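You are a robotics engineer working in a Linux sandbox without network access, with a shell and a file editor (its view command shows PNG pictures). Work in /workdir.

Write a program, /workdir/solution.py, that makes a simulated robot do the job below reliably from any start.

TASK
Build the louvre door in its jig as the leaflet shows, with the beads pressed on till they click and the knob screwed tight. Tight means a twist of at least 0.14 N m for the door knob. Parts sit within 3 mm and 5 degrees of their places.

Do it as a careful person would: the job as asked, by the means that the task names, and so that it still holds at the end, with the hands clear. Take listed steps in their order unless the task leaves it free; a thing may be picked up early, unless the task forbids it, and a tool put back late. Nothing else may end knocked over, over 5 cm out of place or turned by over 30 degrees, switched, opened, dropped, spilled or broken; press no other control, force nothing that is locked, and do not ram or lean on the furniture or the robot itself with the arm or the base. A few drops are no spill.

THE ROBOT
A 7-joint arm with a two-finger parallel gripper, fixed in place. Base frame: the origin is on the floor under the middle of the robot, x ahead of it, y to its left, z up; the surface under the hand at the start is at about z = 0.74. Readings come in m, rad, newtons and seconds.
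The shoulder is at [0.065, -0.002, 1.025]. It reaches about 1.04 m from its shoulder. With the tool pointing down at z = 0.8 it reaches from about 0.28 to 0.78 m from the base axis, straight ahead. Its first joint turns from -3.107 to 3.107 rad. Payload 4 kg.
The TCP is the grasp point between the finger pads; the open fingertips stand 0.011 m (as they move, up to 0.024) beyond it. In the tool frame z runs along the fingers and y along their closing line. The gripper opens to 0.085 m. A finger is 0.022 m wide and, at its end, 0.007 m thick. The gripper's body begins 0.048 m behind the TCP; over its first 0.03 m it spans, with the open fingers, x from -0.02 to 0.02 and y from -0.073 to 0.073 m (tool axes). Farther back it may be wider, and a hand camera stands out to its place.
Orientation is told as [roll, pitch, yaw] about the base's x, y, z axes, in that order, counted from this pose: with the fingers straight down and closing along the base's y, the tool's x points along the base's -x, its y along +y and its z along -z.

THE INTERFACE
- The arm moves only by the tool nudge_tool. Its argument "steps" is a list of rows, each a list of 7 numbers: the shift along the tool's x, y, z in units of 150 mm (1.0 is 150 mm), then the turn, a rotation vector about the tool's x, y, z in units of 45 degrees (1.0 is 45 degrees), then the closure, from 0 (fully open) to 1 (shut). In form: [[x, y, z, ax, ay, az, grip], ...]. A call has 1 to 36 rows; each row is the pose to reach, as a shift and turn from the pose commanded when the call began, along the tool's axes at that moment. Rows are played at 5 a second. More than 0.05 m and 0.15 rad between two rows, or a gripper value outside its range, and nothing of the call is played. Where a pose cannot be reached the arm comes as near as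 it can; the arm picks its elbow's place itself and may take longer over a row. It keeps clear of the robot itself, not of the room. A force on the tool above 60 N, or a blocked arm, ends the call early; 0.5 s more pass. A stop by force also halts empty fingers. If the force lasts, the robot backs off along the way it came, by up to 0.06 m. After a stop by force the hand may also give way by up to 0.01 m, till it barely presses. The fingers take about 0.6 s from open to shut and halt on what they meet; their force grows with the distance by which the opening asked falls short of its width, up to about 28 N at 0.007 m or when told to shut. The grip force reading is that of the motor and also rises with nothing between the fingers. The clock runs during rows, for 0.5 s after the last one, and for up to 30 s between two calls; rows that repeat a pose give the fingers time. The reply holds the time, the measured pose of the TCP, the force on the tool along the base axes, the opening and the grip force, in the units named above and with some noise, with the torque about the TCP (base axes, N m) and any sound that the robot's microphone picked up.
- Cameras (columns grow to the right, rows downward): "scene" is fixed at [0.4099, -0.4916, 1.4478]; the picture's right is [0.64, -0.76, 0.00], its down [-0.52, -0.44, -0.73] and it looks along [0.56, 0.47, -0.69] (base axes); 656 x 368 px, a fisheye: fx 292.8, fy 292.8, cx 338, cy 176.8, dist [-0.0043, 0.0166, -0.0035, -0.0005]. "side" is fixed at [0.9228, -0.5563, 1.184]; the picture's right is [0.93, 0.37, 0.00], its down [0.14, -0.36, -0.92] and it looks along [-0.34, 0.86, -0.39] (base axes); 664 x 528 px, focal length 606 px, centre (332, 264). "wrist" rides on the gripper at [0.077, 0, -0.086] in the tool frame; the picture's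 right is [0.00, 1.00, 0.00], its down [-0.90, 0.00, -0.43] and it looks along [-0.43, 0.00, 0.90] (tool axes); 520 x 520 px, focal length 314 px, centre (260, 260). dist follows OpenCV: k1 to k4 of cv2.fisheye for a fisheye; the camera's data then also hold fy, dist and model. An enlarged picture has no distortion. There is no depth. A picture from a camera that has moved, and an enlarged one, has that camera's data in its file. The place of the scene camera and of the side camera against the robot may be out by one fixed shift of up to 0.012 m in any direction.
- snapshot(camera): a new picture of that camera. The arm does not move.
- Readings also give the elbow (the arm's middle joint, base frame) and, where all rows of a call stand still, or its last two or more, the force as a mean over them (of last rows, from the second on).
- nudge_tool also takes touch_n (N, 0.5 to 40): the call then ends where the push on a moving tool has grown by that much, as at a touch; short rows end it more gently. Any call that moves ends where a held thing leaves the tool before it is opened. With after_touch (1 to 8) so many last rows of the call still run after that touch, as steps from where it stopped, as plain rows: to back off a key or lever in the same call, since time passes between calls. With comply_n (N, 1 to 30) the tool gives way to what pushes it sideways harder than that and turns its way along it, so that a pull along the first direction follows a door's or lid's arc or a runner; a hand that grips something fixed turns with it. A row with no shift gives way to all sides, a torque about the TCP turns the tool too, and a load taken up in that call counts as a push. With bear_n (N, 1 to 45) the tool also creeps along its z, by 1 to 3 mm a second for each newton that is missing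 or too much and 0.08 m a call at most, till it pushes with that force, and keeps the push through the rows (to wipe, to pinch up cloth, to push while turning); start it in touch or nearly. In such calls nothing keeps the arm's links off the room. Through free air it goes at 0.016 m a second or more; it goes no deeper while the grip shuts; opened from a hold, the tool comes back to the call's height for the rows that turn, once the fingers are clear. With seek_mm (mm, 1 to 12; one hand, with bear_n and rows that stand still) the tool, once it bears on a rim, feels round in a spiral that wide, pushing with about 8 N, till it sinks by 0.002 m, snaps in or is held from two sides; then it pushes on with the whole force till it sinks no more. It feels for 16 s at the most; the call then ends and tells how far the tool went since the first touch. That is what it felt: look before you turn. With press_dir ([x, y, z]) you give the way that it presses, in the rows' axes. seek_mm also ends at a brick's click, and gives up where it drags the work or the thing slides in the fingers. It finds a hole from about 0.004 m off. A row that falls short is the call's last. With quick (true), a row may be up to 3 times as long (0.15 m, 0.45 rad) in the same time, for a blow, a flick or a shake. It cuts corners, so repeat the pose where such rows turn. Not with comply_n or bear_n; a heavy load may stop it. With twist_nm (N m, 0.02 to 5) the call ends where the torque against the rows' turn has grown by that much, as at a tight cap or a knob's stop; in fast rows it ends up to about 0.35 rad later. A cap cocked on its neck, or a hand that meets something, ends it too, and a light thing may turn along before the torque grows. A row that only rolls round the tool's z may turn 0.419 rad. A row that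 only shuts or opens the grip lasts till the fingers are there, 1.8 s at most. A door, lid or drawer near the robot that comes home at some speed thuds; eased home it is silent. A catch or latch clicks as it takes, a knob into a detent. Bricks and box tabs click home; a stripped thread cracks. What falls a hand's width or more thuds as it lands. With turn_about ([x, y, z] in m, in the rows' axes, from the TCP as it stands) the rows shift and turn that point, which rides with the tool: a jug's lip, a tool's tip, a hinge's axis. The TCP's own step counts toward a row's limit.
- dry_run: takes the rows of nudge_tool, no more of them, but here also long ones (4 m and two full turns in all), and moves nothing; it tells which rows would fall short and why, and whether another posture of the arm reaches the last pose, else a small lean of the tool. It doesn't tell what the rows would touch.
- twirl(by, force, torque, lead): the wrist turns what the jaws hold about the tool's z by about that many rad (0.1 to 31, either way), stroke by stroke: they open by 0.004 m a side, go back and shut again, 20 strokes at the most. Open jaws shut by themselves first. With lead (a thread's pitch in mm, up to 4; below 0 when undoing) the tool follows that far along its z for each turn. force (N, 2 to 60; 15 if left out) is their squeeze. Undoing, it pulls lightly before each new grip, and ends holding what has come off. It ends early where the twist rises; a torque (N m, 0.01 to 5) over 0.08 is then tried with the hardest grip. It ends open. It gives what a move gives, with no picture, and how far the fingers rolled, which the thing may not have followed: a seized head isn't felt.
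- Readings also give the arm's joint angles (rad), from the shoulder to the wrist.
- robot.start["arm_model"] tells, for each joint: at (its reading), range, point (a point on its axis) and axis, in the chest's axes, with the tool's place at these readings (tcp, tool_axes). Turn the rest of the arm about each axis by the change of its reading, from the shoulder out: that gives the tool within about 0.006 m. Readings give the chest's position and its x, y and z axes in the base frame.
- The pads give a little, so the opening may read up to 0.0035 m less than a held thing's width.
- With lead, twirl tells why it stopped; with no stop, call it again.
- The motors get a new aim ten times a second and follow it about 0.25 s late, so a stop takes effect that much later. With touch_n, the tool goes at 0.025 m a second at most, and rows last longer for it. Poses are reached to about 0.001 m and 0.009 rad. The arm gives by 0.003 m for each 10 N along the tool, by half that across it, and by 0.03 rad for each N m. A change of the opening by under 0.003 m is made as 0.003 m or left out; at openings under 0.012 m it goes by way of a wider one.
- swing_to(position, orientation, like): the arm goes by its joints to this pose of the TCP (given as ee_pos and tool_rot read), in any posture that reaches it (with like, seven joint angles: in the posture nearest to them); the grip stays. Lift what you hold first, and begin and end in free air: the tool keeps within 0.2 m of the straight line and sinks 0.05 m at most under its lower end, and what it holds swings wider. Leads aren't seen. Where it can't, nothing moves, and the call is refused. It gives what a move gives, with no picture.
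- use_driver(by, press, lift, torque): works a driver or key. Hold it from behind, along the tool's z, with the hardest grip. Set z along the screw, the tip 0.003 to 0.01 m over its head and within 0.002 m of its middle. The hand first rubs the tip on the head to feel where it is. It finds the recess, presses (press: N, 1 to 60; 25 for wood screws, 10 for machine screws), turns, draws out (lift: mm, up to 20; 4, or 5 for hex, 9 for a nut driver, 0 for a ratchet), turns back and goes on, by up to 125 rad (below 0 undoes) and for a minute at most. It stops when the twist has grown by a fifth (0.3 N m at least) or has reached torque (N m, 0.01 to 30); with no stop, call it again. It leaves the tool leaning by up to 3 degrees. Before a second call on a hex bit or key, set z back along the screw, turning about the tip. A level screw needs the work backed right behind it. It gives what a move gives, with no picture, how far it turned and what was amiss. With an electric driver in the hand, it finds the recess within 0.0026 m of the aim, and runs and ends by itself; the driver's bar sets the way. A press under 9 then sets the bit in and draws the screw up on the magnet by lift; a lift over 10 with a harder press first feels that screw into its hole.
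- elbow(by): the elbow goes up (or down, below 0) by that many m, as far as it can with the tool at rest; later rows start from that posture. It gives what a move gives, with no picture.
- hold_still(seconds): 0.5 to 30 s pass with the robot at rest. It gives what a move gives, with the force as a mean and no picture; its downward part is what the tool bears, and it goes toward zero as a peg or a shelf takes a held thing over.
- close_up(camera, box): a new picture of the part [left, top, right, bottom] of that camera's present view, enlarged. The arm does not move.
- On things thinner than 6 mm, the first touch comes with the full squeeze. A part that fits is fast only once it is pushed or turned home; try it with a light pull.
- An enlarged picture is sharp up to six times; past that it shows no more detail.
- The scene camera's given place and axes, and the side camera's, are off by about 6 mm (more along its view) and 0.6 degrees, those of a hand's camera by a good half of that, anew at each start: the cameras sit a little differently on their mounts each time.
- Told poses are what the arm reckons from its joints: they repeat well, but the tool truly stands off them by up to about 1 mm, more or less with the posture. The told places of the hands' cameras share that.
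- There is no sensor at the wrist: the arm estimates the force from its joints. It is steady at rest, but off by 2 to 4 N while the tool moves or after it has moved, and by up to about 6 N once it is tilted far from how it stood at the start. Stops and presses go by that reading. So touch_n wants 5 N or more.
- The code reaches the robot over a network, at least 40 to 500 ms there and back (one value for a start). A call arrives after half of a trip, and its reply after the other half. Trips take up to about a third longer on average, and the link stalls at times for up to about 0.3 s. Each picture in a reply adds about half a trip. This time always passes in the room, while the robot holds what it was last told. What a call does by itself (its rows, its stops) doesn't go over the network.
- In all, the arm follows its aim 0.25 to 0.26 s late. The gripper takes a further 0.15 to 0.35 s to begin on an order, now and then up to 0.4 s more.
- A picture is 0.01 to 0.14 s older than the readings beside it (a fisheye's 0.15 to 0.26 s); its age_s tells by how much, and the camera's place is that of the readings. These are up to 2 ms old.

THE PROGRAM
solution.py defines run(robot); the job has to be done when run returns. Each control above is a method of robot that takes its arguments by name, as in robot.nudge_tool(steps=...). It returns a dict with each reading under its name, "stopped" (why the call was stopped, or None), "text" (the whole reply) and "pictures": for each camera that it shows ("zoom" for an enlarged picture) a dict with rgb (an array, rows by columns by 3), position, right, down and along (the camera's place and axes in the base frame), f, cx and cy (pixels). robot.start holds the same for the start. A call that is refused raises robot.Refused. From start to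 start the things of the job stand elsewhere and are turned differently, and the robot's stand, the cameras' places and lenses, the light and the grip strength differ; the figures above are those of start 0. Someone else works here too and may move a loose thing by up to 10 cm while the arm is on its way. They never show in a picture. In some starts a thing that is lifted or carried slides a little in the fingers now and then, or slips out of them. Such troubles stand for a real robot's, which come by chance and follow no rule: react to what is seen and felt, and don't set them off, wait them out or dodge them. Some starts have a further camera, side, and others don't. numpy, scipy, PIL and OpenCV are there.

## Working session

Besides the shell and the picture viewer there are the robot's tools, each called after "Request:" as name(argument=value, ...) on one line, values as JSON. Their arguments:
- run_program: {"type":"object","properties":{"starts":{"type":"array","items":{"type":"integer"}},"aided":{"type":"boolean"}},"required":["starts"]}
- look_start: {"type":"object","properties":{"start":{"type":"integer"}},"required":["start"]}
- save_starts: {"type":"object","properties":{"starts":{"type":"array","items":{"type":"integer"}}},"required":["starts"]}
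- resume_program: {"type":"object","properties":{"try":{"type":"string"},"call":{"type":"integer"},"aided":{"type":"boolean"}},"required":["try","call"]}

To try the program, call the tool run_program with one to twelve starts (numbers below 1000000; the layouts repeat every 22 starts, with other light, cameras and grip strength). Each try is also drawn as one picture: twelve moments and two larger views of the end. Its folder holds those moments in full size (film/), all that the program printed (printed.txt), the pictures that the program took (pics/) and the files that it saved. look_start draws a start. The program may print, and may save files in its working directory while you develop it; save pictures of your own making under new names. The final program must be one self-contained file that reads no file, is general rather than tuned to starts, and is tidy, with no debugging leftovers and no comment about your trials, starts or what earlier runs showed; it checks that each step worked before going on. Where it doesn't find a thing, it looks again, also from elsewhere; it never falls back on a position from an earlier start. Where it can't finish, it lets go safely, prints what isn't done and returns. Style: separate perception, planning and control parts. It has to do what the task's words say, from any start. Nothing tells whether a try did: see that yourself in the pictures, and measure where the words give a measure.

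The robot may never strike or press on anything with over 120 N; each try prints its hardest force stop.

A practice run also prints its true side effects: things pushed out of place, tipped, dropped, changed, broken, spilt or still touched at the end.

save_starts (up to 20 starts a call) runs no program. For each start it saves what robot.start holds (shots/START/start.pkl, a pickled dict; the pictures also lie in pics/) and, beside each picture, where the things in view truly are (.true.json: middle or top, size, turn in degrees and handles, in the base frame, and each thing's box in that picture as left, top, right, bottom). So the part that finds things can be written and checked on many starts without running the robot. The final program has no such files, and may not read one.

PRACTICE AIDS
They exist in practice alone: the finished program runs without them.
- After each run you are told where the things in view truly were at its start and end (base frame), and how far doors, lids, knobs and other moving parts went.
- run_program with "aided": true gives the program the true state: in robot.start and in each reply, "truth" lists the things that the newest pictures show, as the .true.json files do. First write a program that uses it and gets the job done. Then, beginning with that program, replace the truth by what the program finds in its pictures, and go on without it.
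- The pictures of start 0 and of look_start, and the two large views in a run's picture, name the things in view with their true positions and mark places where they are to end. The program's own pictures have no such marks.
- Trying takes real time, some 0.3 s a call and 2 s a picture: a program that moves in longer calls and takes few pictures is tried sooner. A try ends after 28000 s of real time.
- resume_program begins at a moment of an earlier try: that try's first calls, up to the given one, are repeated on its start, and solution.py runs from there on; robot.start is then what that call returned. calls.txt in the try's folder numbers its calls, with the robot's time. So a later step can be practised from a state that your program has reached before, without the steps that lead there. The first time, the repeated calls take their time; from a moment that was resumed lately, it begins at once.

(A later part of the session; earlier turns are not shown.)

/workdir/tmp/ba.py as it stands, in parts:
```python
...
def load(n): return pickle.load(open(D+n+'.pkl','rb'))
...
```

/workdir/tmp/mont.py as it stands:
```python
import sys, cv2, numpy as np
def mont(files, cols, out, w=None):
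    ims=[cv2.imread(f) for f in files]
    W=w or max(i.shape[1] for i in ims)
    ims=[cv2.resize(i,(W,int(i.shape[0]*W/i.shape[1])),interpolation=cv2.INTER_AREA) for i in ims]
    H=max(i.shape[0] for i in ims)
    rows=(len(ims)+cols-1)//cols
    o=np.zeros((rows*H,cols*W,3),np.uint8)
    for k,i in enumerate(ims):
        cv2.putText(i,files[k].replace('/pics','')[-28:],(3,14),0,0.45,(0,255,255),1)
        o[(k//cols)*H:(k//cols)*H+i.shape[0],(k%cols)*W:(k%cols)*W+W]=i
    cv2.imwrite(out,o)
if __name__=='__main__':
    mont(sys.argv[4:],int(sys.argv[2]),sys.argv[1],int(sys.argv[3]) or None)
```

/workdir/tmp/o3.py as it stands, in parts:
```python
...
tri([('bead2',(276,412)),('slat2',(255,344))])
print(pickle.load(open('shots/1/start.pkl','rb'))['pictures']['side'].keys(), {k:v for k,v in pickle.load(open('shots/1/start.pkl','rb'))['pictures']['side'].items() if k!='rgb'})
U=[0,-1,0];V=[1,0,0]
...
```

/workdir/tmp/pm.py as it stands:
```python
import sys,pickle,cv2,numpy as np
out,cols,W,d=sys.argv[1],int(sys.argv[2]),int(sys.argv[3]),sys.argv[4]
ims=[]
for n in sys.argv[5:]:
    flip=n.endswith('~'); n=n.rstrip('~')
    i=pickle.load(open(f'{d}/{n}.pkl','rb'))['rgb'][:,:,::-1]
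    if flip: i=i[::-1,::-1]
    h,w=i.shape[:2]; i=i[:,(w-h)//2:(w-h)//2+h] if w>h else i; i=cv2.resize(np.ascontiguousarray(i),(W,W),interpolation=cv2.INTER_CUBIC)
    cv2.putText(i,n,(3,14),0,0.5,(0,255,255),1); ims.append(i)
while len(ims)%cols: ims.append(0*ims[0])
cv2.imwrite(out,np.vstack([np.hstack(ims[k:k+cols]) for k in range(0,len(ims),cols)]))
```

```bash
cd /workdir && cat > dev/truth.py <<'E'
import json,glob,numpy as np,pickle
def things(s):
    T={}
    for f in sorted(glob.glob(f'/workdir/shots/{s}/pics/*.true.json')):
        for t in json.load(open(f))['things']:
            p=t['centre']; T[(t['name'],round(p[0],3),round(p[1],3))]=t
    return list(T.values())
def start(s): return pickle.load(open(f'/workdir/shots/{s}/start.pkl','rb'))
if __name__=='__main__':
  for s in range(22):
    st=start(s); T=things(s)
    sl=[t['centre'] for t in T if 'slat' in t['name']]; pg=[t['centre'] for t in T if 'peg' in t['name']]
    print(s,np.round(st['ee_pos'],2),list(st['pictures'])[2:],np.round(st['chest position'],2),'slats',np.round(np.mean(sl,0)[:2],2) if sl else '',[t['yaw'] for t in T if 'slat' in t['name']][:1],'pegs',np.round(np.mean(pg,0)[:2],2) if pg else '','|',' '.join(f"{t['name'].split()[-1] if 'stile' not in t['name'] else t['name'][:1]+'st'}({t['centre'][0]:.2f},{t['centre'][1]:.2f},{t['yaw']:.0f})" for t in T if 'slat' not in t['name'] and 'peg' not in t['name']))
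E
python3 dev/truth.py; python3 tmp/mont.py tmp/a.png 6 330 $(for s in $(seq 0 21); do echo shots/$s/pics/000_wrist.png; done)
```

```text
0 [0.22 0.38 1.03] ['side'] [-0.    0.    1.02] slats [0.69 0.01] [-45.0] pegs [0.31 0.68] | kst(0.35,0.50,46) pst(0.31,0.56,42) rail(0.98,0.16,101) rail(0.16,0.70,-37)
1 [ 0.52 -0.17  1.01] ['side'] [-0.    0.    1.02] slats [ 0.39 -0.48] [-90.0] pegs [0.6  0.26] | kst(0.49,0.10,-4) pst(0.51,0.18,-2) rail(0.66,-0.52,-173) rail(0.52,0.35,-84)
2 [0.35 0.3  1.04] ['side'] [-0.    0.    1.02] slats [ 0.65 -0.03] [-45.0] pegs [0.28 0.65] | kst(0.31,0.46,45) pst(0.25,0.50,45) rail(0.95,0.20,-106) rail(0.14,0.60,28)
3 [0.46 0.09 1.09] ['side'] [-0.    0.    1.02] slats [ 0.39 -0.48] [-90.0] pegs [0.6  0.26] | kst(0.53,0.10,-4) pst(0.53,0.18,-1) rail(0.74,-0.48,172) rail(0.43,0.34,47)
4 [ 0.54 -0.04  1.  ] ['side'] [-0.    0.    1.02] slats [ 0.39 -0.43] [-90.0] pegs [0.6  0.31] | kst(0.75,0.15,-1) pst(0.65,0.23,-178) rail(0.69,-0.46,38) rail(0.40,0.35,-127)
5 [ 0.19 -0.43  1.05] ['side'] [-0.    0.    1.02] slats [ 0.39 -0.53] [-90.0] pegs [0.6  0.21] | kst(0.47,0.05,3) pst(0.47,0.12,0) rail(0.71,-0.54,122) rail(0.38,0.28,16)
6 [ 0.5  -0.02  1.04] ['side'] [ 0.   -0.    1.02] slats [ 0.65 -0.03] [-45.0] pegs [0.28 0.65] | kst(0.30,0.45,47) pst(0.25,0.50,45) rail(0.93,0.10,-151) rail(0.11,0.54,156)
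7 [0.34 0.33 1.04] ['side'] [-0.    0.    1.02] slats [ 0.69 -0.06] [-45.0] pegs [0.31 0.61] | kst(0.37,0.44,-139) pst(0.29,0.47,45) rail(0.94,0.13,56) rail(0.16,0.57,-124)
8 [0.43 0.15 1.07] ['side'] [0.   0.   1.02] slats [0.69 0.01] [-45.0] pegs [0.31 0.68] | kst(0.34,0.50,45) pst(0.28,0.54,44) rail(0.94,0.26,114) rail(0.19,0.71,-64)
9 [0.18 0.41 1.02] ['side'] [0.   0.   1.02] slats [0.69 0.01] [-45.0] pegs [0.31 0.68] | kst(0.34,0.47,-136) pst(0.28,0.52,44) rail(0.87,0.15,44) rail(0.16,0.63,-119)
10 [0.32 0.33 1.03] ['side'] [0.   0.   1.02] slats [0.58 0.04] [-45.0] pegs [0.21 0.72] | kst(0.22,0.51,40) pst(0.18,0.57,45) rail(0.82,0.23,51) rail(0.06,0.66,-95)
11 [0.24 0.41 1.02] ['side'] [-0.   -0.    1.02] slats [ 0.69 -0.06] [-45.0] pegs [0.31 0.61] | kst(0.33,0.39,50) pst(0.31,0.49,40) rail(0.96,0.03,-135) rail(0.14,0.50,-62)
12 [0.48 0.15 1.07] ['side'] [ 0.   -0.    1.02] slats [0.69 0.01] [-45.0] pegs [0.31 0.68] | kst(0.39,0.53,46) pst(0.31,0.53,46) rail(1.02,0.28,73) rail(0.16,0.61,54)
13 [0.32 0.35 1.01] ['side'] [ 0.   -0.    1.02] slats [ 0.65 -0.03] [-45.0] pegs [0.28 0.65] | kst(0.28,0.44,44) pst(0.25,0.51,45) rail(0.88,0.10,33) rail(0.10,0.61,112)
14 [ 0.32 -0.33  0.99] ['side'] [-0.   -0.    1.02] slats [ 0.39 -0.38] [-90.0] pegs [0.6  0.36] | kst(0.48,0.21,-1) pst(0.48,0.28,-2) rail(0.79,-0.31,-10) rail(0.77,0.45,-79)
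15 [ 0.54 -0.08  1.01] ['side'] [-0.   -0.    1.02] slats [ 0.39 -0.48] [-90.0] pegs [0.6  0.26] | kst(0.47,0.09,-2) pst(0.60,0.17,-4) rail(0.74,-0.52,-141) rail(0.40,0.33,173)
16 [0.52 0.04 1.  ] ['side'] [-0.    0.    1.02] slats [ 0.69 -0.06] [-45.0] pegs [0.31 0.61] | kst(0.34,0.39,45) pst(0.30,0.47,46) rail(0.99,0.20,145) rail(0.10,0.52,82)
17 [ 0.53 -0.11  1.01] ['side'] [-0.    0.    1.02] slats [0.69 0.01] [-45.0] pegs [0.31 0.68] | kst(0.35,0.50,42) pst(0.33,0.60,46) rail(0.92,0.23,32) rail(0.13,0.61,-104)
18 [0.48 0.02 1.01] ['side'] [-0.   -0.    1.02] slats [0.69 0.01] [-45.0] pegs [0.31 0.68] | kst(0.33,0.48,44) pst(0.28,0.52,45) rail(0.97,0.17,39) rail(0.19,0.57,-64)
19 [ 0.31 -0.37  1.03] ['side'] [-0.   -0.    1.02] slats [ 0.39 -0.48] [-90.0] pegs [0.6  0.26] | kst(0.52,0.36,16) pst(0.58,0.15,10) rail(0.68,-0.49,154) rail(0.43,0.25,-90)
20 [ 0.46 -0.29  1.06] ['side'] [ 0.   -0.    1.02] slats [ 0.39 -0.53] [-90.0] pegs [0.6  0.21] | kst(0.49,0.05,3) pst(0.48,0.13,0) rail(0.71,-0.52,-49) rail(0.50,0.30,99)
21 [0.46 0.14 1.08] ['side'] [-0.   -0.    1.02] slats [ 0.39 -0.48] [-90.0] pegs [0.6  0.26] | kst(0.49,0.09,0) pst(0.52,0.17,-4) rail(0.64,-0.48,178) rail(0.43,0.32,104)
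```

View /workdir/tmp/a.png

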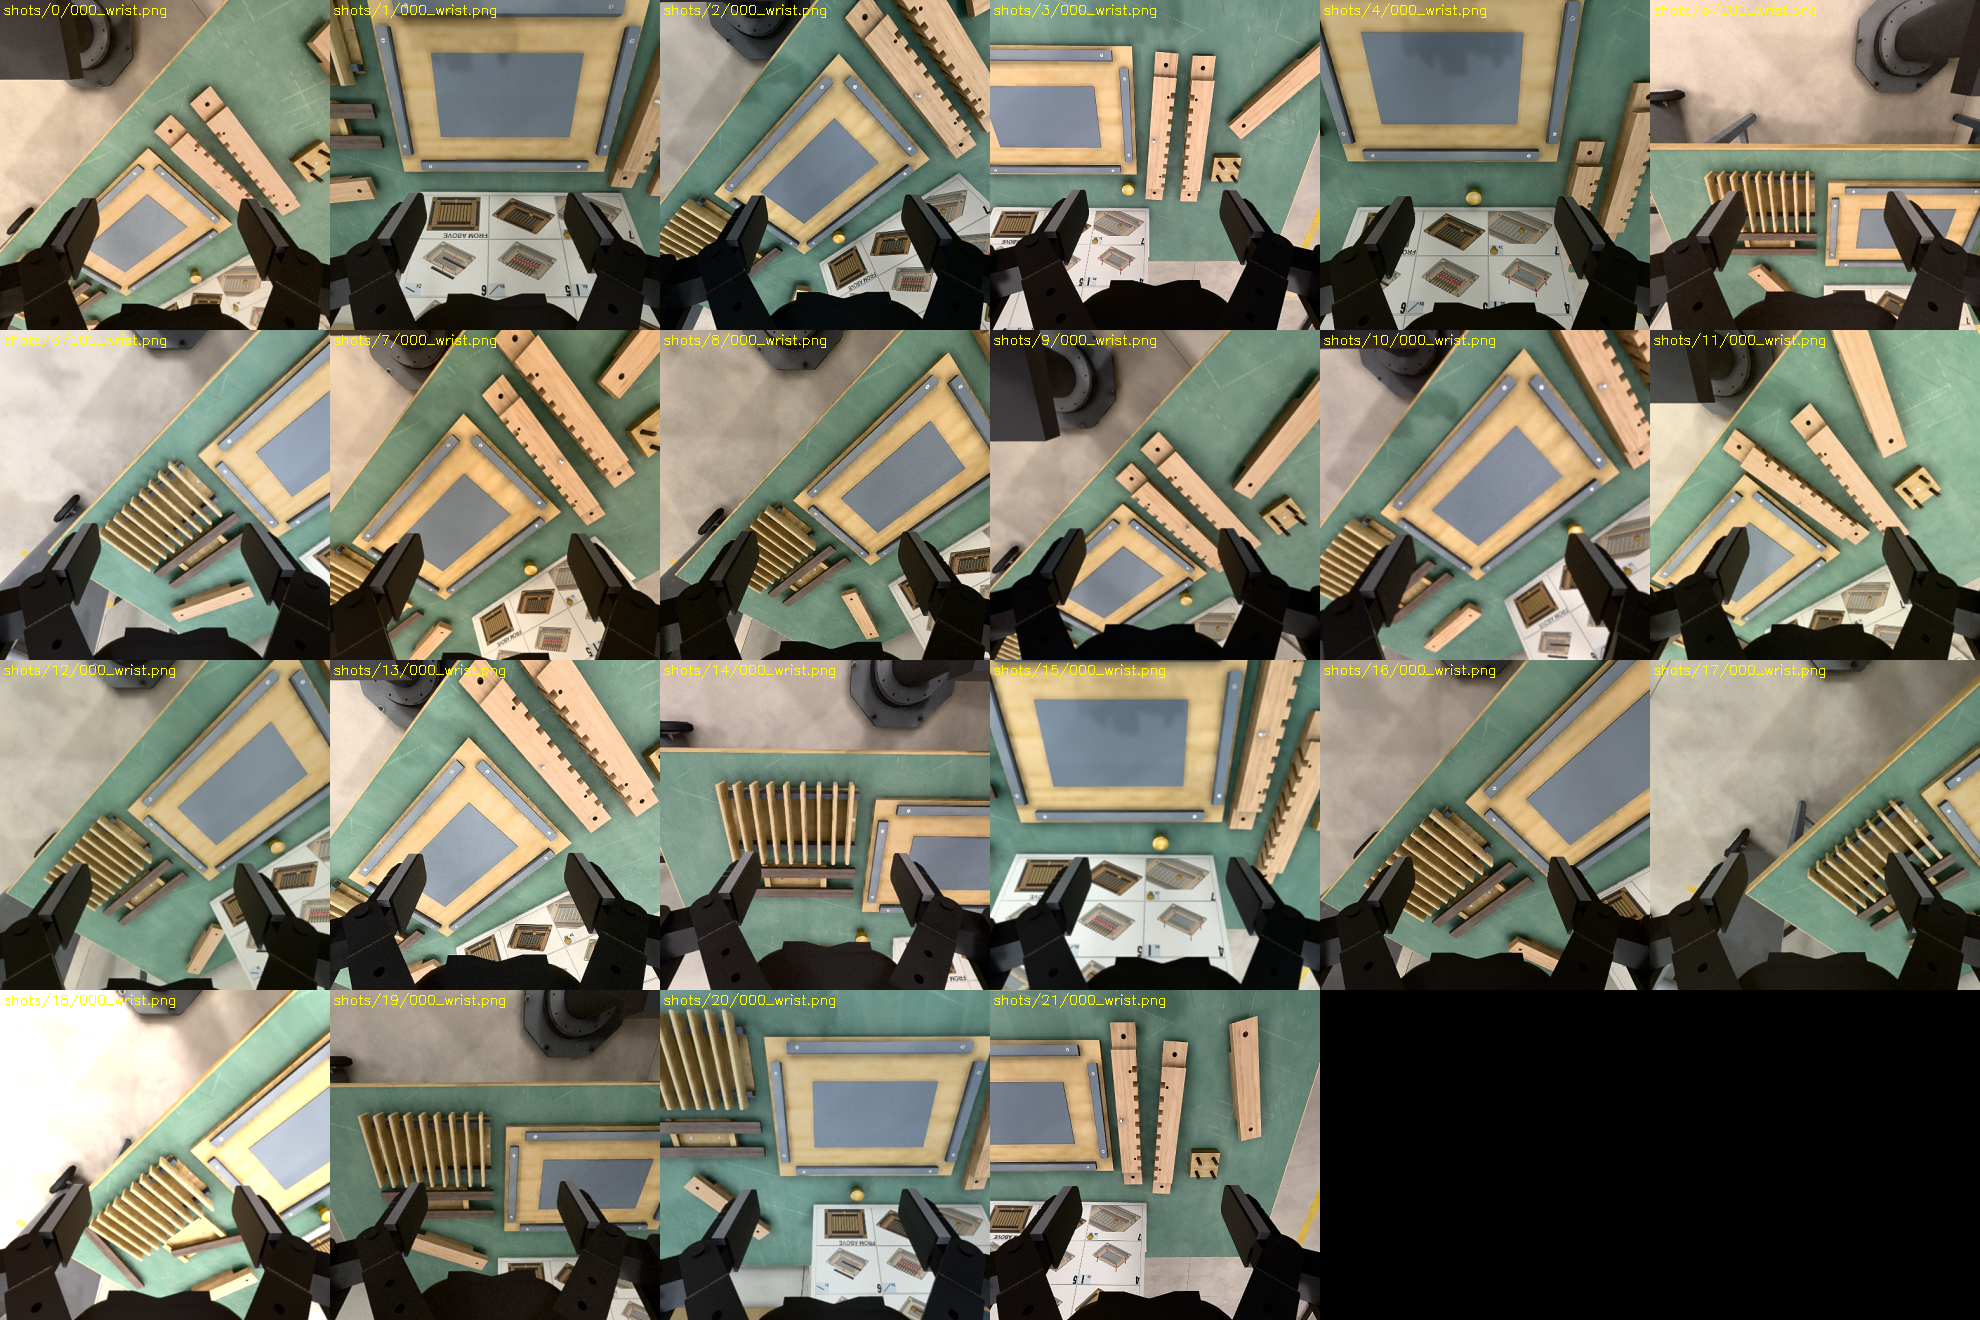

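```bash
cd /workdir && python3 tmp/pm.py tmp/a.png 4 480 runs/006_start1 gw85 gw60 gw44 gw30 gw18 gw12 gw6 gw0 && python3 tmp/pm.py tmp/b.png 4 480 runs/006_start1 g85 g60 g44 g30 g18 g6 g0 gs; grep -n "g85\|gw\|'gs'" runs/006_start1/solution.py
```

```text
56:        r=a.go(S,g=G(w/1000),hold=7); print(w,r['gripper_force']); sidepic('g%d'%w,S+[0,0,0.05],0.11); a.pic('gw%d'%w)
57:    a.go(S,Rz(ya+90)@R0,hold=4); sidepic('gs',S+[0,0,0.06],0.12)
```

View /workdir/tmp/a.png

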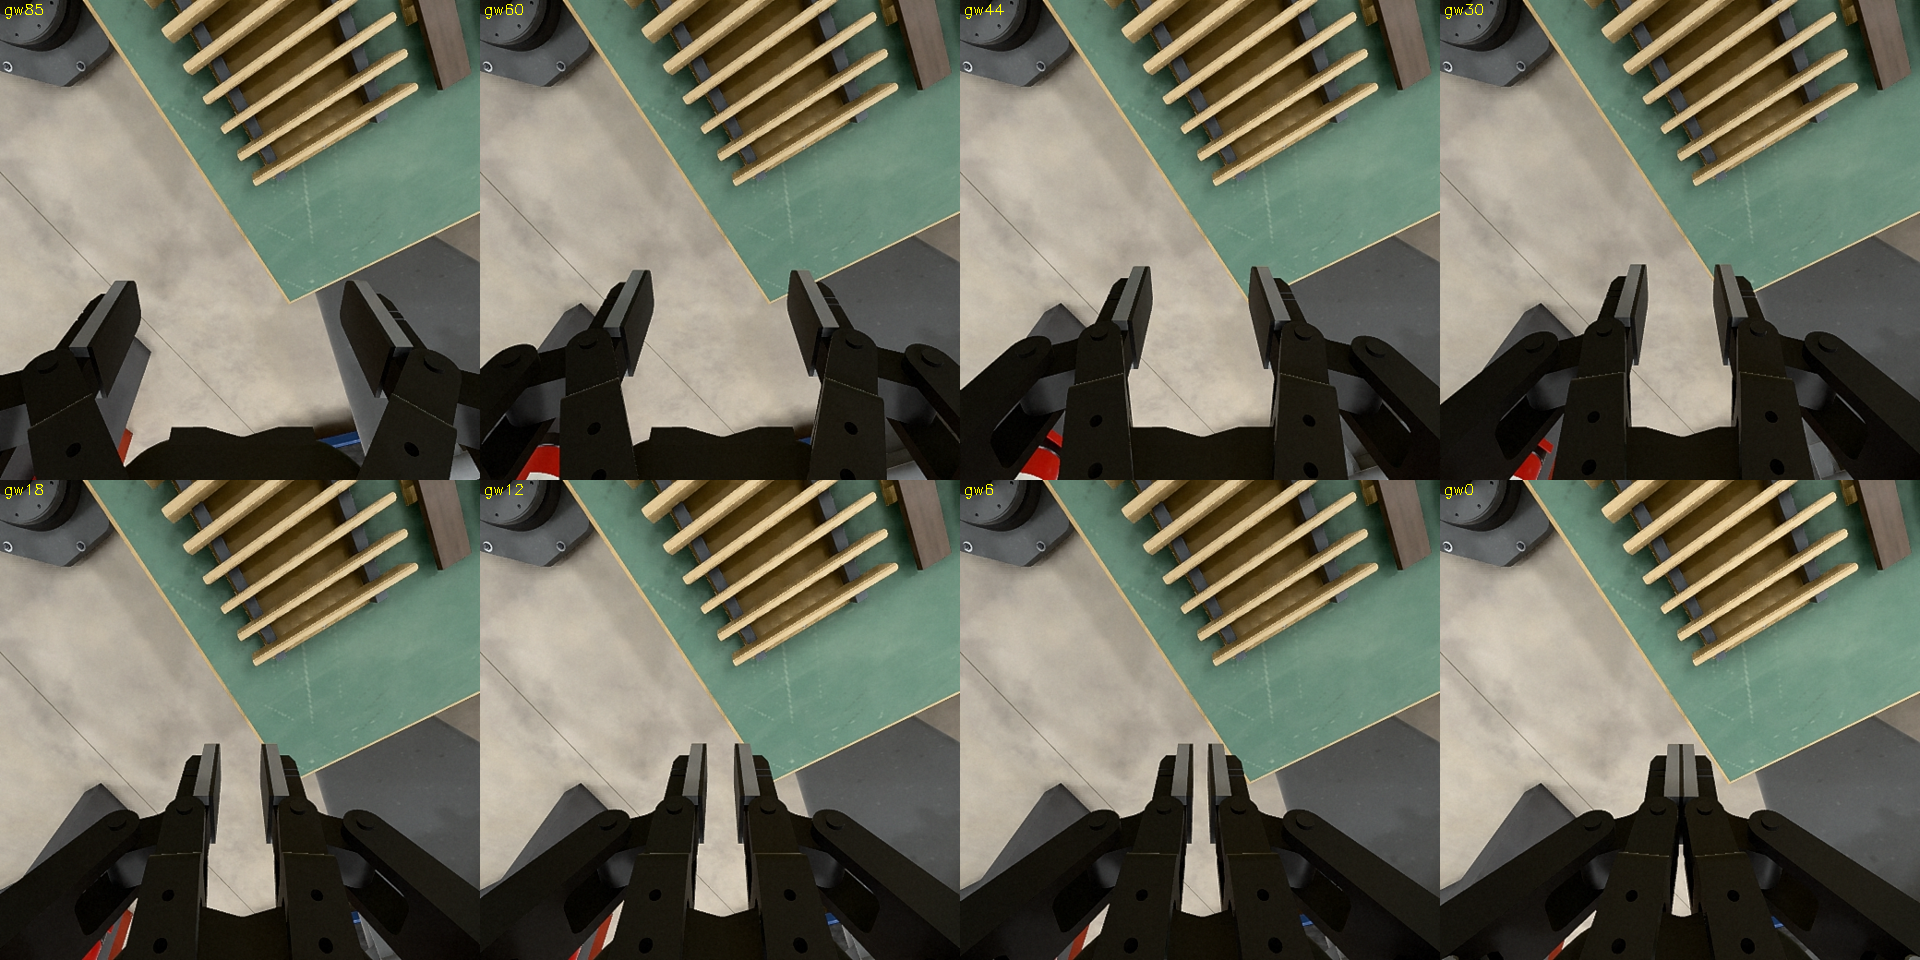

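View /workdir/tmp/b.png

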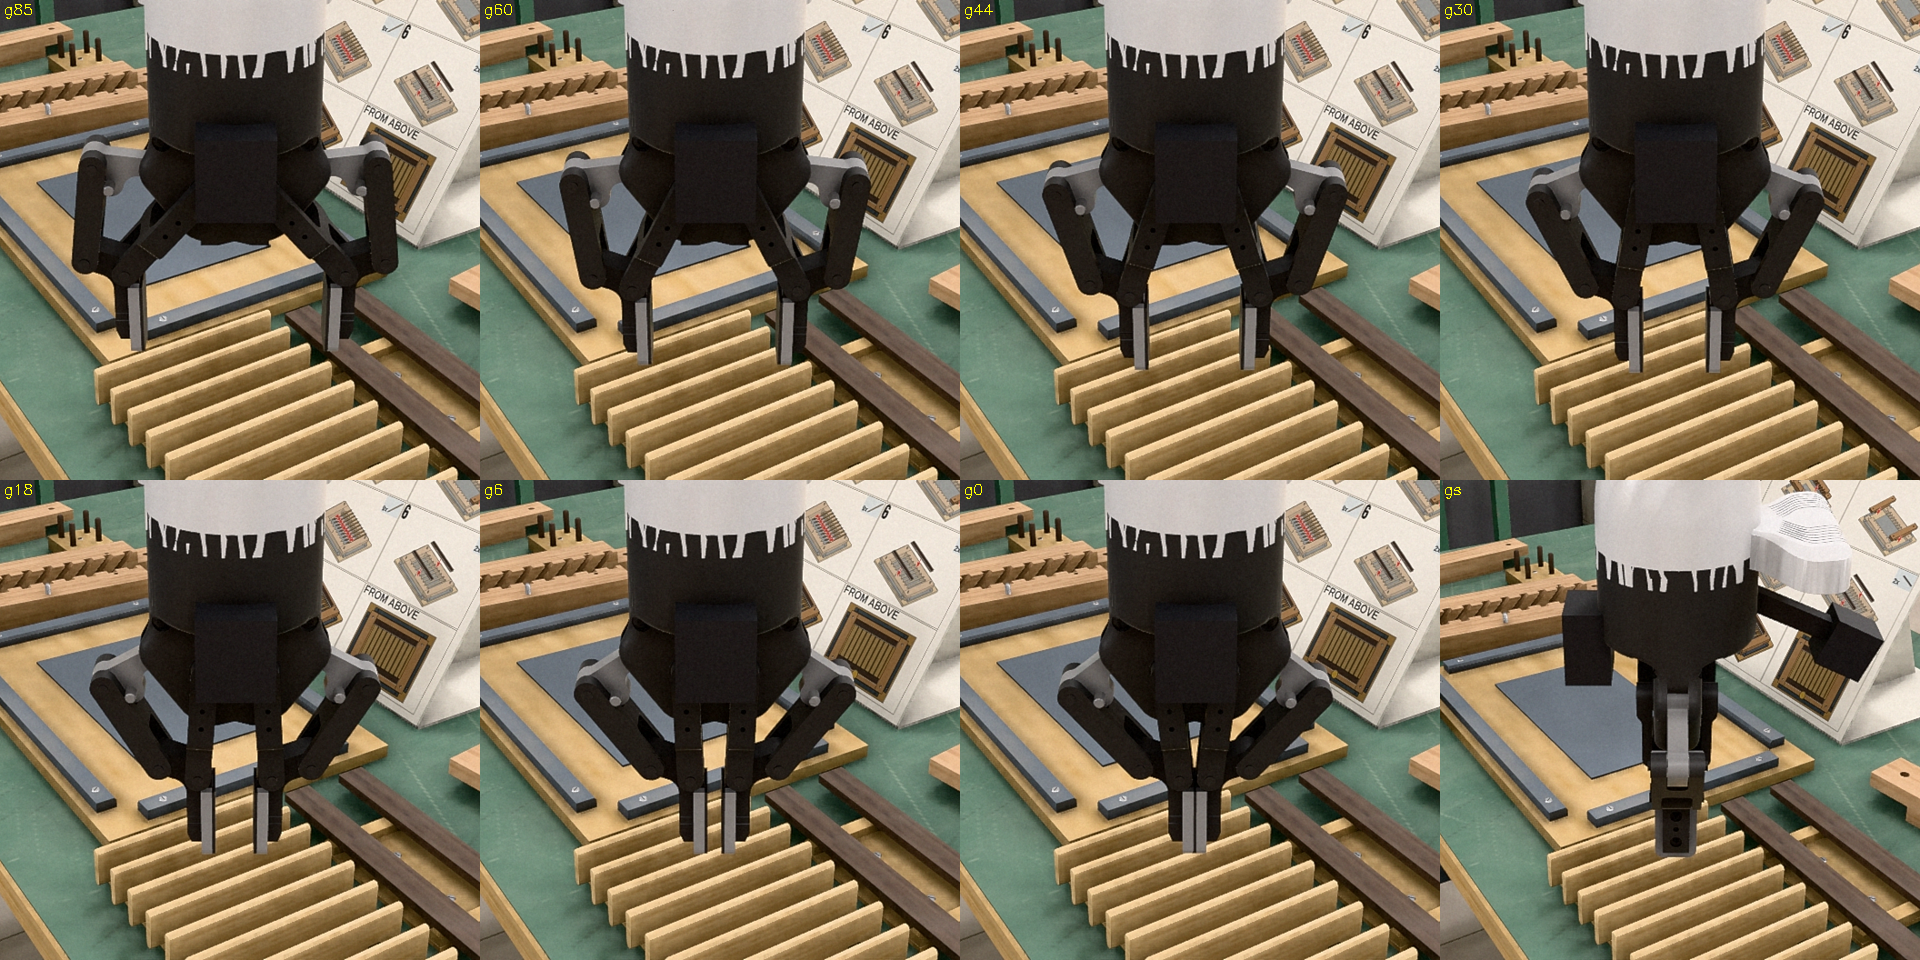

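```bash
cd /workdir && cut -c1-260 runs/007_start1/printed.txt | head -90
```

```text
[ 485. -150.  960.] ee [0.1 0.4 0.1] [1.9, 1.0, -1.4] [-0.122, 0.419, 0.318, 1.628, -0.145, 1.117, -1.087] 3.3
[ 485. -150.  860.] ee [-0.1 -0.1 -0.4] cam [-0.98 -0.92 -0.06] rot [ 4.5 -1.5  4.1] [1.3, 1.3, -1.4] [-0.15, 0.559, 0.286, 1.775, -0.208, 0.838, -1.031] 4.7
[ 485. -150.  860.] ee [-0.2 -0.1  0.2] cam [-0.84 -0.93  0.13] rot [ 4.3 -1.9  3.9] [1.4, 1.2, -1.7] [-0.148, 0.557, 0.288, 1.777, -0.208, 0.838, -1.031] 6.2
[ 485. -150.  860.] ee [-0.2 -0.1  0.2] cam [-0.84 -0.92  0.14] rot [ 4.4 -1.9  3.9] [1.3, 1.2, -1.8] [-0.148, 0.557, 0.288, 1.777, -0.208, 0.838, -1.031] 8.4
[ 485.  -149.8  860. ] ee [-0.3 -0.3  0.2] cam [-0.83 -1.13  0.13] rot [ 4.3 -1.9  3.9] [1.4, 1.2, -1.8] [-0.148, 0.557, 0.288, 1.777, -0.208, 0.838, -1.031] 9.9
[ 485.  -149.6  860. ] ee [-0.3 -0.5  0.2] cam [-0.83 -1.33  0.13] rot [ 4.3 -1.9  3.9] [1.4, 1.2, -1.8] [-0.148, 0.557, 0.288, 1.777, -0.208, 0.838, -1.031] 11.4
[ 485.  -149.4  860. ] ee [0.6 0.1 0.3] cam [-0.08 -0.85 -0.08] rot [ 4.1 -1.2  3.6] [1.5, 1.2, -1.9] [-0.147, 0.557, 0.288, 1.775, -0.208, 0.838, -1.035] 12.9
[ 485.  -149.2  860. ] ee [ 0.5 -0.1  0.3] cam [-0.06 -1.04  0.02] rot [ 4.2 -1.4  3.6] [1.5, 1.2, -1.9] [-0.147, 0.557, 0.288, 1.775, -0.208, 0.838, -1.035] 14.4
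[ 485. -149.  860.] ee [0.  0.3 0.2] cam [-0.54 -0.95 -0.08] rot [ 4.1 -1.5  3.6] [1.6, 0.6, -2.3] [-0.147, 0.555, 0.288, 1.778, -0.208, 0.836, -1.035] 15.9
[ 485.  -148.5  860. ] ee [ 0.1 -0.5 -0.1] cam [-0.56 -1.44 -0.18] rot [ 4.2 -1.3  3.6] [1.4, 0.8, -2.3] [-0.147, 0.557, 0.288, 1.777, -0.208, 0.838, -1.035] 17.4
[ 485.  -148.7  860. ] ee [ 0.1 -0.3  0. ] cam [-0.56 -1.25 -0.28] rot [ 4.1 -1.3  3.6] [1.4, 0.8, -2.3] [-0.147, 0.557, 0.288, 1.777, -0.208, 0.838, -1.035] 18.9
[ 485.  -148.9  860. ] ee [0.1 0.  0. ] cam [-0.56 -1.05 -0.28] rot [ 4.1 -1.3  3.6] [1.4, 0.8, -2.2] [-0.147, 0.557, 0.288, 1.777, -0.208, 0.838, -1.035] 20.5
[ 485.  -149.1  860. ] ee [0.1 0.2 0. ] cam [-0.56 -0.84 -0.18] rot [ 4.2 -1.4  3.6] [1.4, 0.8, -2.2] [-0.147, 0.557, 0.288, 1.777, -0.208, 0.838, -1.035] 22.0
[ 485.  -149.3  860. ] ee [0.1 0.4 0. ] cam [-0.57 -0.64 -0.28] rot [ 4.2 -1.3  3.6] [1.4, 0.8, -2.3] [-0.147, 0.557, 0.288, 1.777, -0.208, 0.838, -1.035] 23.5
[ 485.  -149.5  860. ] ee [0.1 0.6 0. ] cam [-0.56 -0.44 -0.18] rot [ 4.2 -1.4  3.6] [1.3, 0.8, -2.3] [-0.147, 0.557, 0.288, 1.777, -0.208, 0.838, -1.035] 25.1
[ 485. -150.  860.] ee [0.2 0.1 0. ] cam [-0.59 -0.45 -0.18] rot [ 4.1 -1.1  3.6] [1.5, 1.6, -1.5] [-0.148, 0.557, 0.288, 1.777, -0.208, 0.838, -1.033] 26.6
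[ 485.2 -150.   860. ] ee [0.  0.4 0.1] cam [-0.66 -0.55 -0.08] rot [ 4.1 -1.4  3.6] [1.5, 1.4, -1.5] [-0.148, 0.557, 0.288, 1.777, -0.208, 0.838, -1.033] 28.1
[ 485.4 -150.   860. ] ee [-0.2  0.4  0.1] cam [-0.97 -0.55 -0.08] rot [ 4.1 -1.3  3.6] [1.4, 1.5, -1.5] [-0.148, 0.557, 0.288, 1.777, -0.208, 0.838, -1.033] 29.6
[ 485.6 -150.   860. ] ee [ 0.2 -0.5  0.1] cam [-0.47 -1.24  0.02] rot [ 4.2 -1.5  3.8] [1.8, 1.8, -1.1] [-0.148, 0.559, 0.288, 1.773, -0.208, 0.84, -1.033] 31.1
[ 485.8 -150.   860. ] ee [ 0.  -0.4  0.1] cam [-0.65 -1.25  0.12] rot [ 4.1 -1.7  3.8] [1.8, 1.8, -1.1] [-0.148, 0.559, 0.288, 1.773, -0.208, 0.84, -1.033] 32.6
[ 486. -150.  860.] ee [-0.2 -0.4  0.1] cam [-0.87 -1.25  0.12] rot [ 4.1 -1.6  3.9] [1.8, 1.8, -1.1] [-0.148, 0.559, 0.288, 1.773, -0.208, 0.84, -1.033] 34.1
[ 486.5 -150.   860. ] ee [-0.1  0.5  0.1] cam [-0.68 -0.51  0.25] rot [ 4.6 -1.3  3.7] [1.3, 1.9, -1.2] [-0.147, 0.559, 0.288, 1.772, -0.208, 0.84, -1.035] 35.6
[ 486.3 -150.   860. ] ee [0.  0.4 0.1] cam [-0.46 -0.51  0.35] rot [ 4.6 -1.5  3.7] [1.4, 1.9, -1.2] [-0.147, 0.559, 0.288, 1.772, -0.208, 0.84, -1.035] 37.1
[ 486.1 -150.   860. ] ee [0.2 0.4 0.1] cam [-0.26 -0.51  0.35] rot [ 4.6 -1.5  3.7] [1.4, 1.9, -1.2] [-0.147, 0.559, 0.288, 1.772, -0.208, 0.84, -1.035] 38.6
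[ 485.9 -150.   860. ] ee [0.4 0.4 0.1] cam [-0.06 -0.51  0.35] rot [ 4.6 -1.4  3.7] [1.3, 2.0, -1.2] [-0.147, 0.559, 0.288, 1.772, -0.208, 0.84, -1.035] 40.2
[ 485.7 -150.   860. ] ee [-0.2 -0.2  0. ] cam [-0.51 -1.16  0.11] rot [ 4.  -1.9  3.5] [1.1, 2.0, -0.8] [-0.148, 0.559, 0.288, 1.773, -0.208, 0.84, -1.031] 41.7
[ 485.5 -150.   860. ] ee [ 0.1 -0.2  0.1] cam [-0.23 -1.17 -0.  ] rot [ 3.9 -1.7  3.6] [1.1, 1.9, -0.7] [-0.148, 0.559, 0.288, 1.773, -0.208, 0.84, -1.033] 43.2
[ 485. -150.  860.] ee [0.  0.5 0.1] cam [-0.53 -0.45  0.22] rot [ 4.1 -1.6  3.5] [0.8, 1.9, -0.5] [-0.147, 0.557, 0.288, 1.777, -0.208, 0.838, -1.033] 44.7
[ 485. -150.  856.] ee [0.1 0.4 0.2] cam [-0.4  -0.23  0.13] rot [ 4.3 -1.3  4. ] [0.5, 2.6, 0.1] [-0.148, 0.564, 0.286, 1.78, -0.211, 0.829, -1.031] 46.6
[ 485. -150.  852.] ee [0.6 0.  0.7] cam [-0.13 -0.47  0.5 ] rot [ 3.9 -1.6  3.6] [-0.3, 1.7, -0.1] [-0.15, 0.571, 0.284, 1.782, -0.213, 0.819, -1.028] 48.6
[ 485. -150.  848.] ee [-0.2  0.2 -0.1] cam [-0.96 -0.66  0.11] rot [ 4.  -1.5  3.8] [-0.1, 1.4, -0.8] [-0.152, 0.578, 0.281, 1.791, -0.216, 0.805, -1.025] 50.5
[ 485. -150.  844.] ee [-0.2  0.2  0.5] cam [-0.67 -0.55  0.41] rot [ 4.  -1.1  3.5] [-0.2, 2.1, -2.1] [-0.154, 0.583, 0.279, 1.792, -0.22, 0.796, -1.023] 52.5
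[ 485. -150.  840.] ee [0.2 0.4 0.4] cam [-0.36 -0.75  0.22] rot [ 4.1 -1.5  3.7] [0.7, 1.2, -1.4] [-0.155, 0.59, 0.278, 1.796, -0.223, 0.785, -1.019] 54.4
[ 485. -150.  836.] ee [ 0.3  0.1 -0.1] cam [-0.59 -0.85 -0.18] rot [ 4.1 -1.   3.6] [1.0, 1.2, -0.6] [-0.157, 0.599, 0.276, 1.799, -0.225, 0.775, -1.018] 56.3
[ 485. -150.  832.] ee [-0.3  0.2 -0.3] cam [-0.69 -0.53 -0.37] rot [ 4.3 -1.3  4. ] [0.1, 1.0, -1.3] [-0.159, 0.606, 0.272, 1.805, -0.229, 0.763, -1.014] 58.2
[ 485. -150.  828.] ee [ 0.1  0.2 -0.6] cam [-0.31 -0.87 -0.31] rot [ 3.8 -1.8  3.4] [-0.4, 1.5, -0.4] [-0.161, 0.614, 0.271, 1.808, -0.232, 0.752, -1.012] 60.1
[ 485. -150.  828.] ee [ 0.2  0.2 -0.3] cam [-0.3  -0.88 -0.31] rot [ 3.8 -1.9  2.4] [-0.4, 1.4, -0.3] [-0.161, 0.613, 0.271, 1.808, -0.232, 0.752, -1.012] 61.6
[ 485. -150.  828.] ee [ 0.2  0.2 -0.3] cam [-0.29 -0.88 -0.21] rot [ 3.8 -2.   1.4] [-0.4, 1.5, -0.3] [-0.161, 0.613, 0.271, 1.808, -0.232, 0.752, -1.012] 63.1
[ 485. -150.  828.] ee [ 0.2  0.2 -0.3] cam [-0.29 -0.87 -0.31] rot [ 3.8 -2.   0.4] [-0.4, 1.4, -0.3] [-0.161, 0.613, 0.271, 1.808, -0.232, 0.752, -1.012] 64.6
[ 485. -150.  828.] ee [ 0.2  0.2 -0.3] cam [-0.29 -0.87 -0.31] rot [ 3.8 -2.  -0.6] [-0.4, 1.5, -0.3] [-0.161, 0.613, 0.271, 1.808, -0.232, 0.752, -1.012] 66.1
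[ 485. -150.  828.] ee [ 0.2  0.2 -0.3] cam [-0.29 -0.87 -0.31] rot [ 3.8 -2.  -2.6] [-0.4, 1.4, -0.3] [-0.161, 0.613, 0.271, 1.808, -0.232, 0.752, -1.012] 67.7
[ 485. -150.  828.] ee [ 0.2  0.2 -0.3] cam [-0.29 -0.87 -0.31] rot [ 3.8 -2.  -4.6] [-0.4, 1.5, -0.4] [-0.161, 0.613, 0.271, 1.808, -0.232, 0.752, -1.012] 69.2
[ 485. -150.  828.] ee [ 0.2  0.2 -0.3] cam [-0.29 -0.87 -0.31] rot [ 3.8 -2.  -2.6] [-0.4, 1.5, -0.3] [-0.161, 0.613, 0.271, 1.808, -0.232, 0.752, -1.012] 70.7
[ 485. -150.  828.] ee [ 0.2  0.2 -0.3] cam [-0.29 -0.87 -0.21] rot [ 3.8 -2.  -0.6] [-0.4, 1.5, -0.3] [-0.161, 0.613, 0.271, 1.808, -0.232, 0.752, -1.012] 72.2
[ 485. -150.  828.] ee [ 0.2  0.2 -0.3] cam [-0.29 -0.88 -0.21] rot [ 3.8 -2.   1.4] [-0.4, 1.4, -0.3] [-0.161, 0.613, 0.271, 1.808, -0.232, 0.752, -1.012] 73.7
[ 485. -150.  828.] ee [ 0.2  0.2 -0.3] cam [-0.29 -0.88 -0.31] rot [ 3.8 -2.   3.4] [-0.4, 1.5, -0.4] [-0.161, 0.613, 0.271, 1.808, -0.232, 0.752, -1.012] 75.2
touch
go [ 0.485 -0.15   0.77 ] err [0.1 0.1 8.9] [ 0.003  -0.002   0.0032] stopped in row 19: the force on the tool changed by as much as was asked; the commanded pose now lies on the row's line, as far along as the tool got [1.7, 1.5, -0.7] 0.0 [-0.183, 0.705, 0.2
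clock: 80.4
ee_pos: [0.4851, -0.1499, 0.7789]
tool_rot: [-0.002, -0.003, 1.574]
force: [1.7, 1.5, -0.7]
moment: [-0.29, 0.15, 0.0]
finger_gap: 0.0
gripper_force: 34.1
joint angles: [-0.183, 0.705, 0.241, 1.841, -0.271, 0.628, -0.979]
elbow: [0.3281, -0.0549, 1.3439]
joints allow a turn about the tool's z of: [2.793, -5.236]
chest position: [-0.0001, 0.0, 1.0249]
chest axes: [[1.0, 0.0, 0.0], [0.0, 1.0, 0.0], [0.0, 0.0, 1.0]]
stopped in row 19: the force on the tool changed by as much as was asked; the commanded pose now lies on the row's line, as far along as the tool got
clock: 82.2
ee_pos: [0.4852, -0.1499, 0.779]
tool_rot: [-0.002, -0.003, 1.574]
force: [1.7, 1.5, -1.3]
mean force: [1.74, 1.41, -1.25]
moment: [-0.29, 0.14, -0.01]
finger_gap: 0.0
gripper_force: 34.5
joint angles: [-0.183, 0.705, 0.239, 1.841, -0.271, 0.627, -0.979]
elbow: [0.3281, -0.0549, 1.3439]
chest position: [-0.0001, 0.0, 1.0249]
chest axes: [[1.0, 0.0, 0.0], [0.0, 1.0, 0.0], [0.0, 0.0, 1.0]]
clock: 83.7
ee_pos: [0.4852, -0.1499, 0.779]
tool_rot: [-0.002, -0.003, 1.574]
force: [1.8, 1.4, -1.3]
mean force: [1.79, 1.48, -1.33]
moment: [-0.28, 0.15, -0.01]
finger_gap: 0.0
gripper_force: 33.7
joint angles: [-0.183, 0.705, 0.239, 1.841, -0.271, 0.627, -0.979]
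elbow: [0.3281, -0.0549, 1.3439]
joints allow a turn about the tool's z of: [2.793, -5.236]
chest position: [-0.0001, 0.0, 1.0249]
chest axes: [[1.0, 0.0, 0.0], [0.0, 1.0, 0.0], [0.0, 0.0, 1.0]]
[0.4852, -0.1499, 0.7789] [1.3, 1.7, 1.1] [1.24, 1.71, 0.93]
[0.4852, -0.1499, 0.7789] [0.8, 1.9, 3.1] [0.71, 1.94, 3.2]
[0.4852, -0.1499, 0.7789] [0.1, 2.2, 5.3] [0.15, 2.2, 5.21]
[0.4852, -0.1499, 0.7789] [-0.4, 2.4, 7.3] [-0.46, 2.4, 7.35]
```

```bash
mkdir -p /workdir/dev/src /workdir/dev/tails && cd /workdir && python3 - <<'E'
import pickle
s=pickle.load(open('shots/1/start.pkl','rb'))
for k,v in s.items():
    if k=='pictures':
        print({n:{a:(b if a!='rgb' else b.shape) for a,b in p.items()} for n,p in v.items() if n=='wrist'})
    else: print(k,repr(v)[:900])
E
cat runs/007_start1/printed.txt | tail -75 | cut -c1-300 | grep -v "^chest\|^elbow\|^joint\|^moment\|^gripper\|^finger"
```

```text
stopped None
text 'clock: 0.0\nee_pos: [0.5167, -0.1696, 1.0091]\ntool_rot: [0.0, 0.0, -0.002]\nforce: [0.0, 0.0, 0.0]\nmoment: [0.0, 0.0, 0.0]\nfinger_gap: 0.0852\ngripper_force: 0.0\njoint angles: [0.066, 0.503, 0.689, 1.408, -0.319, 1.342, -2.51]\nelbow: [0.266, 0.0072, 1.3919]\nchest position: [-0.0001, 0.0, 1.0249]\nchest axes: [[1.0, -0.0004, 0.0], [0.0004, 1.0, 0.0], [0.0, 0.0, 1.0]]'
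clock 0.0
ee_pos [0.5167, -0.1696, 1.0091]
tool_rot [0.0, 0.0, -0.002]
force [0.0, 0.0, 0.0]
moment [0.0, 0.0, 0.0]
finger_gap 0.0852
gripper_force 0.0
joint angles [0.066, 0.503, 0.689, 1.408, -0.319, 1.342, -2.51]
elbow [0.266, 0.0072, 1.3919]
chest position [-0.0001, 0.0, 1.0249]
chest axes [[1.0, -0.0004, 0.0], [0.0004, 1.0, 0.0], [0.0, 0.0, 1.0]]
{'wrist': {'position': array([ 0.4392, -0.1702,  1.0948]), 'right': array([1.2e-03, 1.0e+00, 5.0e-04]), 'down': array([ 0.9025, -0.0012,  0.4308]), 'along': array([ 4.308e-01, -2.000e-04, -9.025e-01]), 'f': 314.1, 'cx': 260.0, 'cy': 260.0, 'age_s': 0.028, 'rgb': (520, 520, 3)}}
arm_model {'at': [0.06615, 0.50283, 0.68888, 1.40848, -0.31974, 1.34251, -2.50891], 'range': [[-3.05433, 3.05433], [-2.19911, 2.19911], [-3.05433, 3.05433], [0.03491, 2.53073], [-3.05433, 3.05433], [-2.04204, 2.04204], [-3.05433, 3.05433]], 'point': [[0.06, 0.0, -0.1284], [0.0604, -0.0054, 0.0], [0.1619, -0.005, 0.1843], [0.2663, 0.0068, 0.3667], [0.4332, -0.1083, 0.3178], [0.5165, -0.1692, 0.2939], [0.5166, -0.1692, 0.1264]], 'axis': [[0.0, 0.0, 1.0], [-0.066, 0.9978, 0.0], [-0.4809, -0.0318, -0.8762], [0.5049, 0.807, -0.3064], [-0.7851, 0.5768, 0.2256], [0.592, 0.8059, -0.0002], [-0.0005, 0.0006, 1.0]], 'slides': [False, False, False, False, False, False, False], 'tcp': [0.5167, -0.1693, -0.0156], 'tool_axes': [[-1.0, 0.0009, -0.0005], [0.0009, 1.0, -0.0006], [0.0005, -0.0006, -1.0]]}
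stopped in row 19: the force on the tool changed by as much as was asked; the commanded pose now lies on the row's line, as far along as the tool got
clock: 82.2
ee_pos: [0.4852, -0.1499, 0.779]
tool_rot: [-0.002, -0.003, 1.574]
force: [1.7, 1.5, -1.3]
mean force: [1.74, 1.41, -1.25]
clock: 83.7
ee_pos: [0.4852, -0.1499, 0.779]
tool_rot: [-0.002, -0.003, 1.574]
force: [1.8, 1.4, -1.3]
mean force: [1.79, 1.48, -1.33]
[0.4852, -0.1499, 0.7789] [1.3, 1.7, 1.1] [1.24, 1.71, 0.93]
[0.4852, -0.1499, 0.7789] [0.8, 1.9, 3.1] [0.71, 1.94, 3.2]
[0.4852, -0.1499, 0.7789] [0.1, 2.2, 5.3] [0.15, 2.2, 5.21]
[0.4852, -0.1499, 0.7789] [-0.4, 2.4, 7.3] [-0.46, 2.4, 7.35]
[0.4849, -0.1498, 0.7849] [0.3, 0.5, -3.0] [0.42, 0.66, -2.77]
clock: 94.6
ee_pos: [0.4858, -0.1498, 0.7791]
tool_rot: [-0.004, -0.002, 1.574]
force: [-5.0, 2.4, 16.7]
mean force: [-4.04, 2.08, 13.46]
[0.4858, -0.1498, 0.7791] [-5.0, 2.4, 16.7] [-4.94, 2.39, 16.67]
[0.485, -0.1503, 0.8002] [-0.1, 2.3, -3.0] [-0.2, 2.2, -2.39]
{'stopped': None, 'text': 'would fall short: row 1, 2 (row 1: joint 4 at its end (1 is at the shoulder); short by 0.009 m and 0.0 rad; no clear posture reaches the last pose from here)', 'would fall short': 'row 1, 2 (row 1: joint 4 at its end (1 is at the shoulder); short by 0.009 m and 0.0 rad; no
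{'stopped': None, 'text': 'every row is in reach', 'every row is in reach': '', 'truth': [{'name': 'knob stile', 'centre': [0.487, 0.099, 0.761], 'size': [0.336, 0.044, 0.042], 'yaw': -4.0, 'tilt': 0, 'foot_top_z': [0.74, 0.782]}, {'name': 'plain stile', 'centre': [0.508, 0.179, 0.755], 'size': [0.3
clock: 101.8
ee_pos: [0.7604, -0.1496, 0.8942]
tool_rot: [-0.012, -0.003, 1.567]
force: [-1.9, 0.5, 2.3]
out of reach, approached as far as the arm can: row 7 (row 7: joint 4 at its end (1 is at the shoulder); short by 0.043 m and 0.0 rad)
clock: 103.3
ee_pos: [0.76, -0.1495, 0.8938]
tool_rot: [-0.01, -0.002, 1.567]
force: [-1.6, 0.5, 1.8]
mean force: [-1.74, 0.57, 1.96]
```

```bash
cd /workdir && cat > dev/build.py <<'E'
import sys,glob
src=''.join(open(f).read().rstrip('\n')+'\n\n\n' for f in sorted(glob.glob('/workdir/dev/src/*.py')))
src=src.rstrip('\n')+'\n'
open('/workdir/dev/prog.py','w').write(src)
for t in sys.argv[1:]: src+='\n\n'+open(f'/workdir/dev/tails/{t}.py').read()
open('/workdir/solution.py','w').write(src)
compile(src,'solution.py','exec'); print('built',len(src.splitlines()),'lines')
E
cat > dev/tails/survey0.py <<'E'
import numpy as np, pickle, cv2
from scipy.spatial.transform import Rotation
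def frame(p=(0,0,0),R=np.eye(3)):
    T=np.eye(4); T[:3,:3]=R; T[:3,3]=p; return T
def turn(ax,d): return frame(R=Rotation.from_euler(ax,d,degrees=True).as_matrix())
inv=np.linalg.inv
S=np.array([60.,0,1025]); OUT=np.diag([1.,-1,-1])
def polar(T):
    d=T[:3,3]-S; az=np.degrees(np.arctan2(d[1],d[0])); R=turn('z',-az)[:3,:3]@T[:3,:3]
    ax=np.cross([0,0,-1],R[:,2]); s=np.linalg.norm(ax); sw=ax/max(s,1e-9)*np.arctan2(s,-R[2,2])
    Z=Rotation.from_rotvec(-sw).as_matrix()@R@OUT
    return np.array([az,np.hypot(d[0],d[1]),T[2,3],*np.degrees(sw[:2]),np.degrees(np.arctan2(Z[1,0],Z[0,0]))])
def unpolar(c):
    return frame((S[0],S[1],0))@turn('z',c[0])@frame((c[1],0,c[2]),Rotation.from_rotvec([c[3],c[4],0],degrees=True).as_matrix())@turn('z',c[5])@frame(R=OUT)
class Arm:
    def __init__(s,r): s.r=r; s.reply=r.start; s.aim=s.pose(); s.g=0.
    def pose(s): return frame(np.array(s.reply['ee_pos'])*1000,Rotation.from_euler('xyz',s.reply['tool_rot']).as_matrix()@np.diag([-1.,1,-1]))
    def travel(s,c1):
        c0=polar(s.aim); j7=np.degrees(s.reply['joint angles'][6]); c0[5]+=360*round((j7-c0[5])/360)
        P=[unpolar(c0+(c1-c0)*t) for t in np.linspace(0,1,11)]
        L=sum(max(np.linalg.norm(a[:3,3]-b[:3,3])/45,Rotation.from_matrix(a[:3,:3].T@b[:3,:3]).magnitude()/0.12) for a,b in zip(P,P[1:]))
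        n=int(L)+2; P=[unpolar(c0+(c1-c0)*k/n) for k in range(1,n+1)]+[unpolar(c1)]*2
        for k in range(0,len(P),16):
            rows=[]
            for T in P[k:k+16]:
                D=inv(s.aim)@T; rows.append([*map(float,D[:3,3]/150),*map(float,Rotation.from_matrix(D[:3,:3]).as_rotvec()/(np.pi/4)),s.g])
            s.reply=s.r.nudge_tool(steps=rows); s.aim=P[k:k+16][-1]
            if s.reply['stopped'] or 'out of reach' in s.reply['text']: print('!!',s.reply['text'].splitlines()[-1]); s.aim=s.pose(); break
def run(robot):
    a=Arm(robot); c=polar(a.aim); az0=c[0]; out=[]
    a.travel(np.array([az0,400,1120,0,0,0.]))
    print(a.reply['joint angles']); a.reply=robot.elbow(by=0.3); print(a.reply['joint angles'],a.reply['text'].splitlines()[-1])
    azs=[-70,-42,-14,14,42,70,98] 
    for ring,(r,z,t) in enumerate(((400,1150,0),(640,1130,-30))):
        for az in (azs if ring==0 else azs[::-1]):
            a.travel(np.array([az,r,z,0,t,0.])); p=robot.snapshot(camera='wrist')['pictures']['wrist']
            out.append(dict(p,ee=a.pose(),gap=a.reply['finger_gap'],q=a.reply['joint angles']))
            print(az,r,np.round(a.pose()[:3,3]-a.aim[:3,3],1),a.reply['joint angles'],a.reply['clock'])
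    pickle.dump(out,open('survey.pkl','wb'))
E
python3 dev/build.py survey0
```

```text
built 42 lines
```

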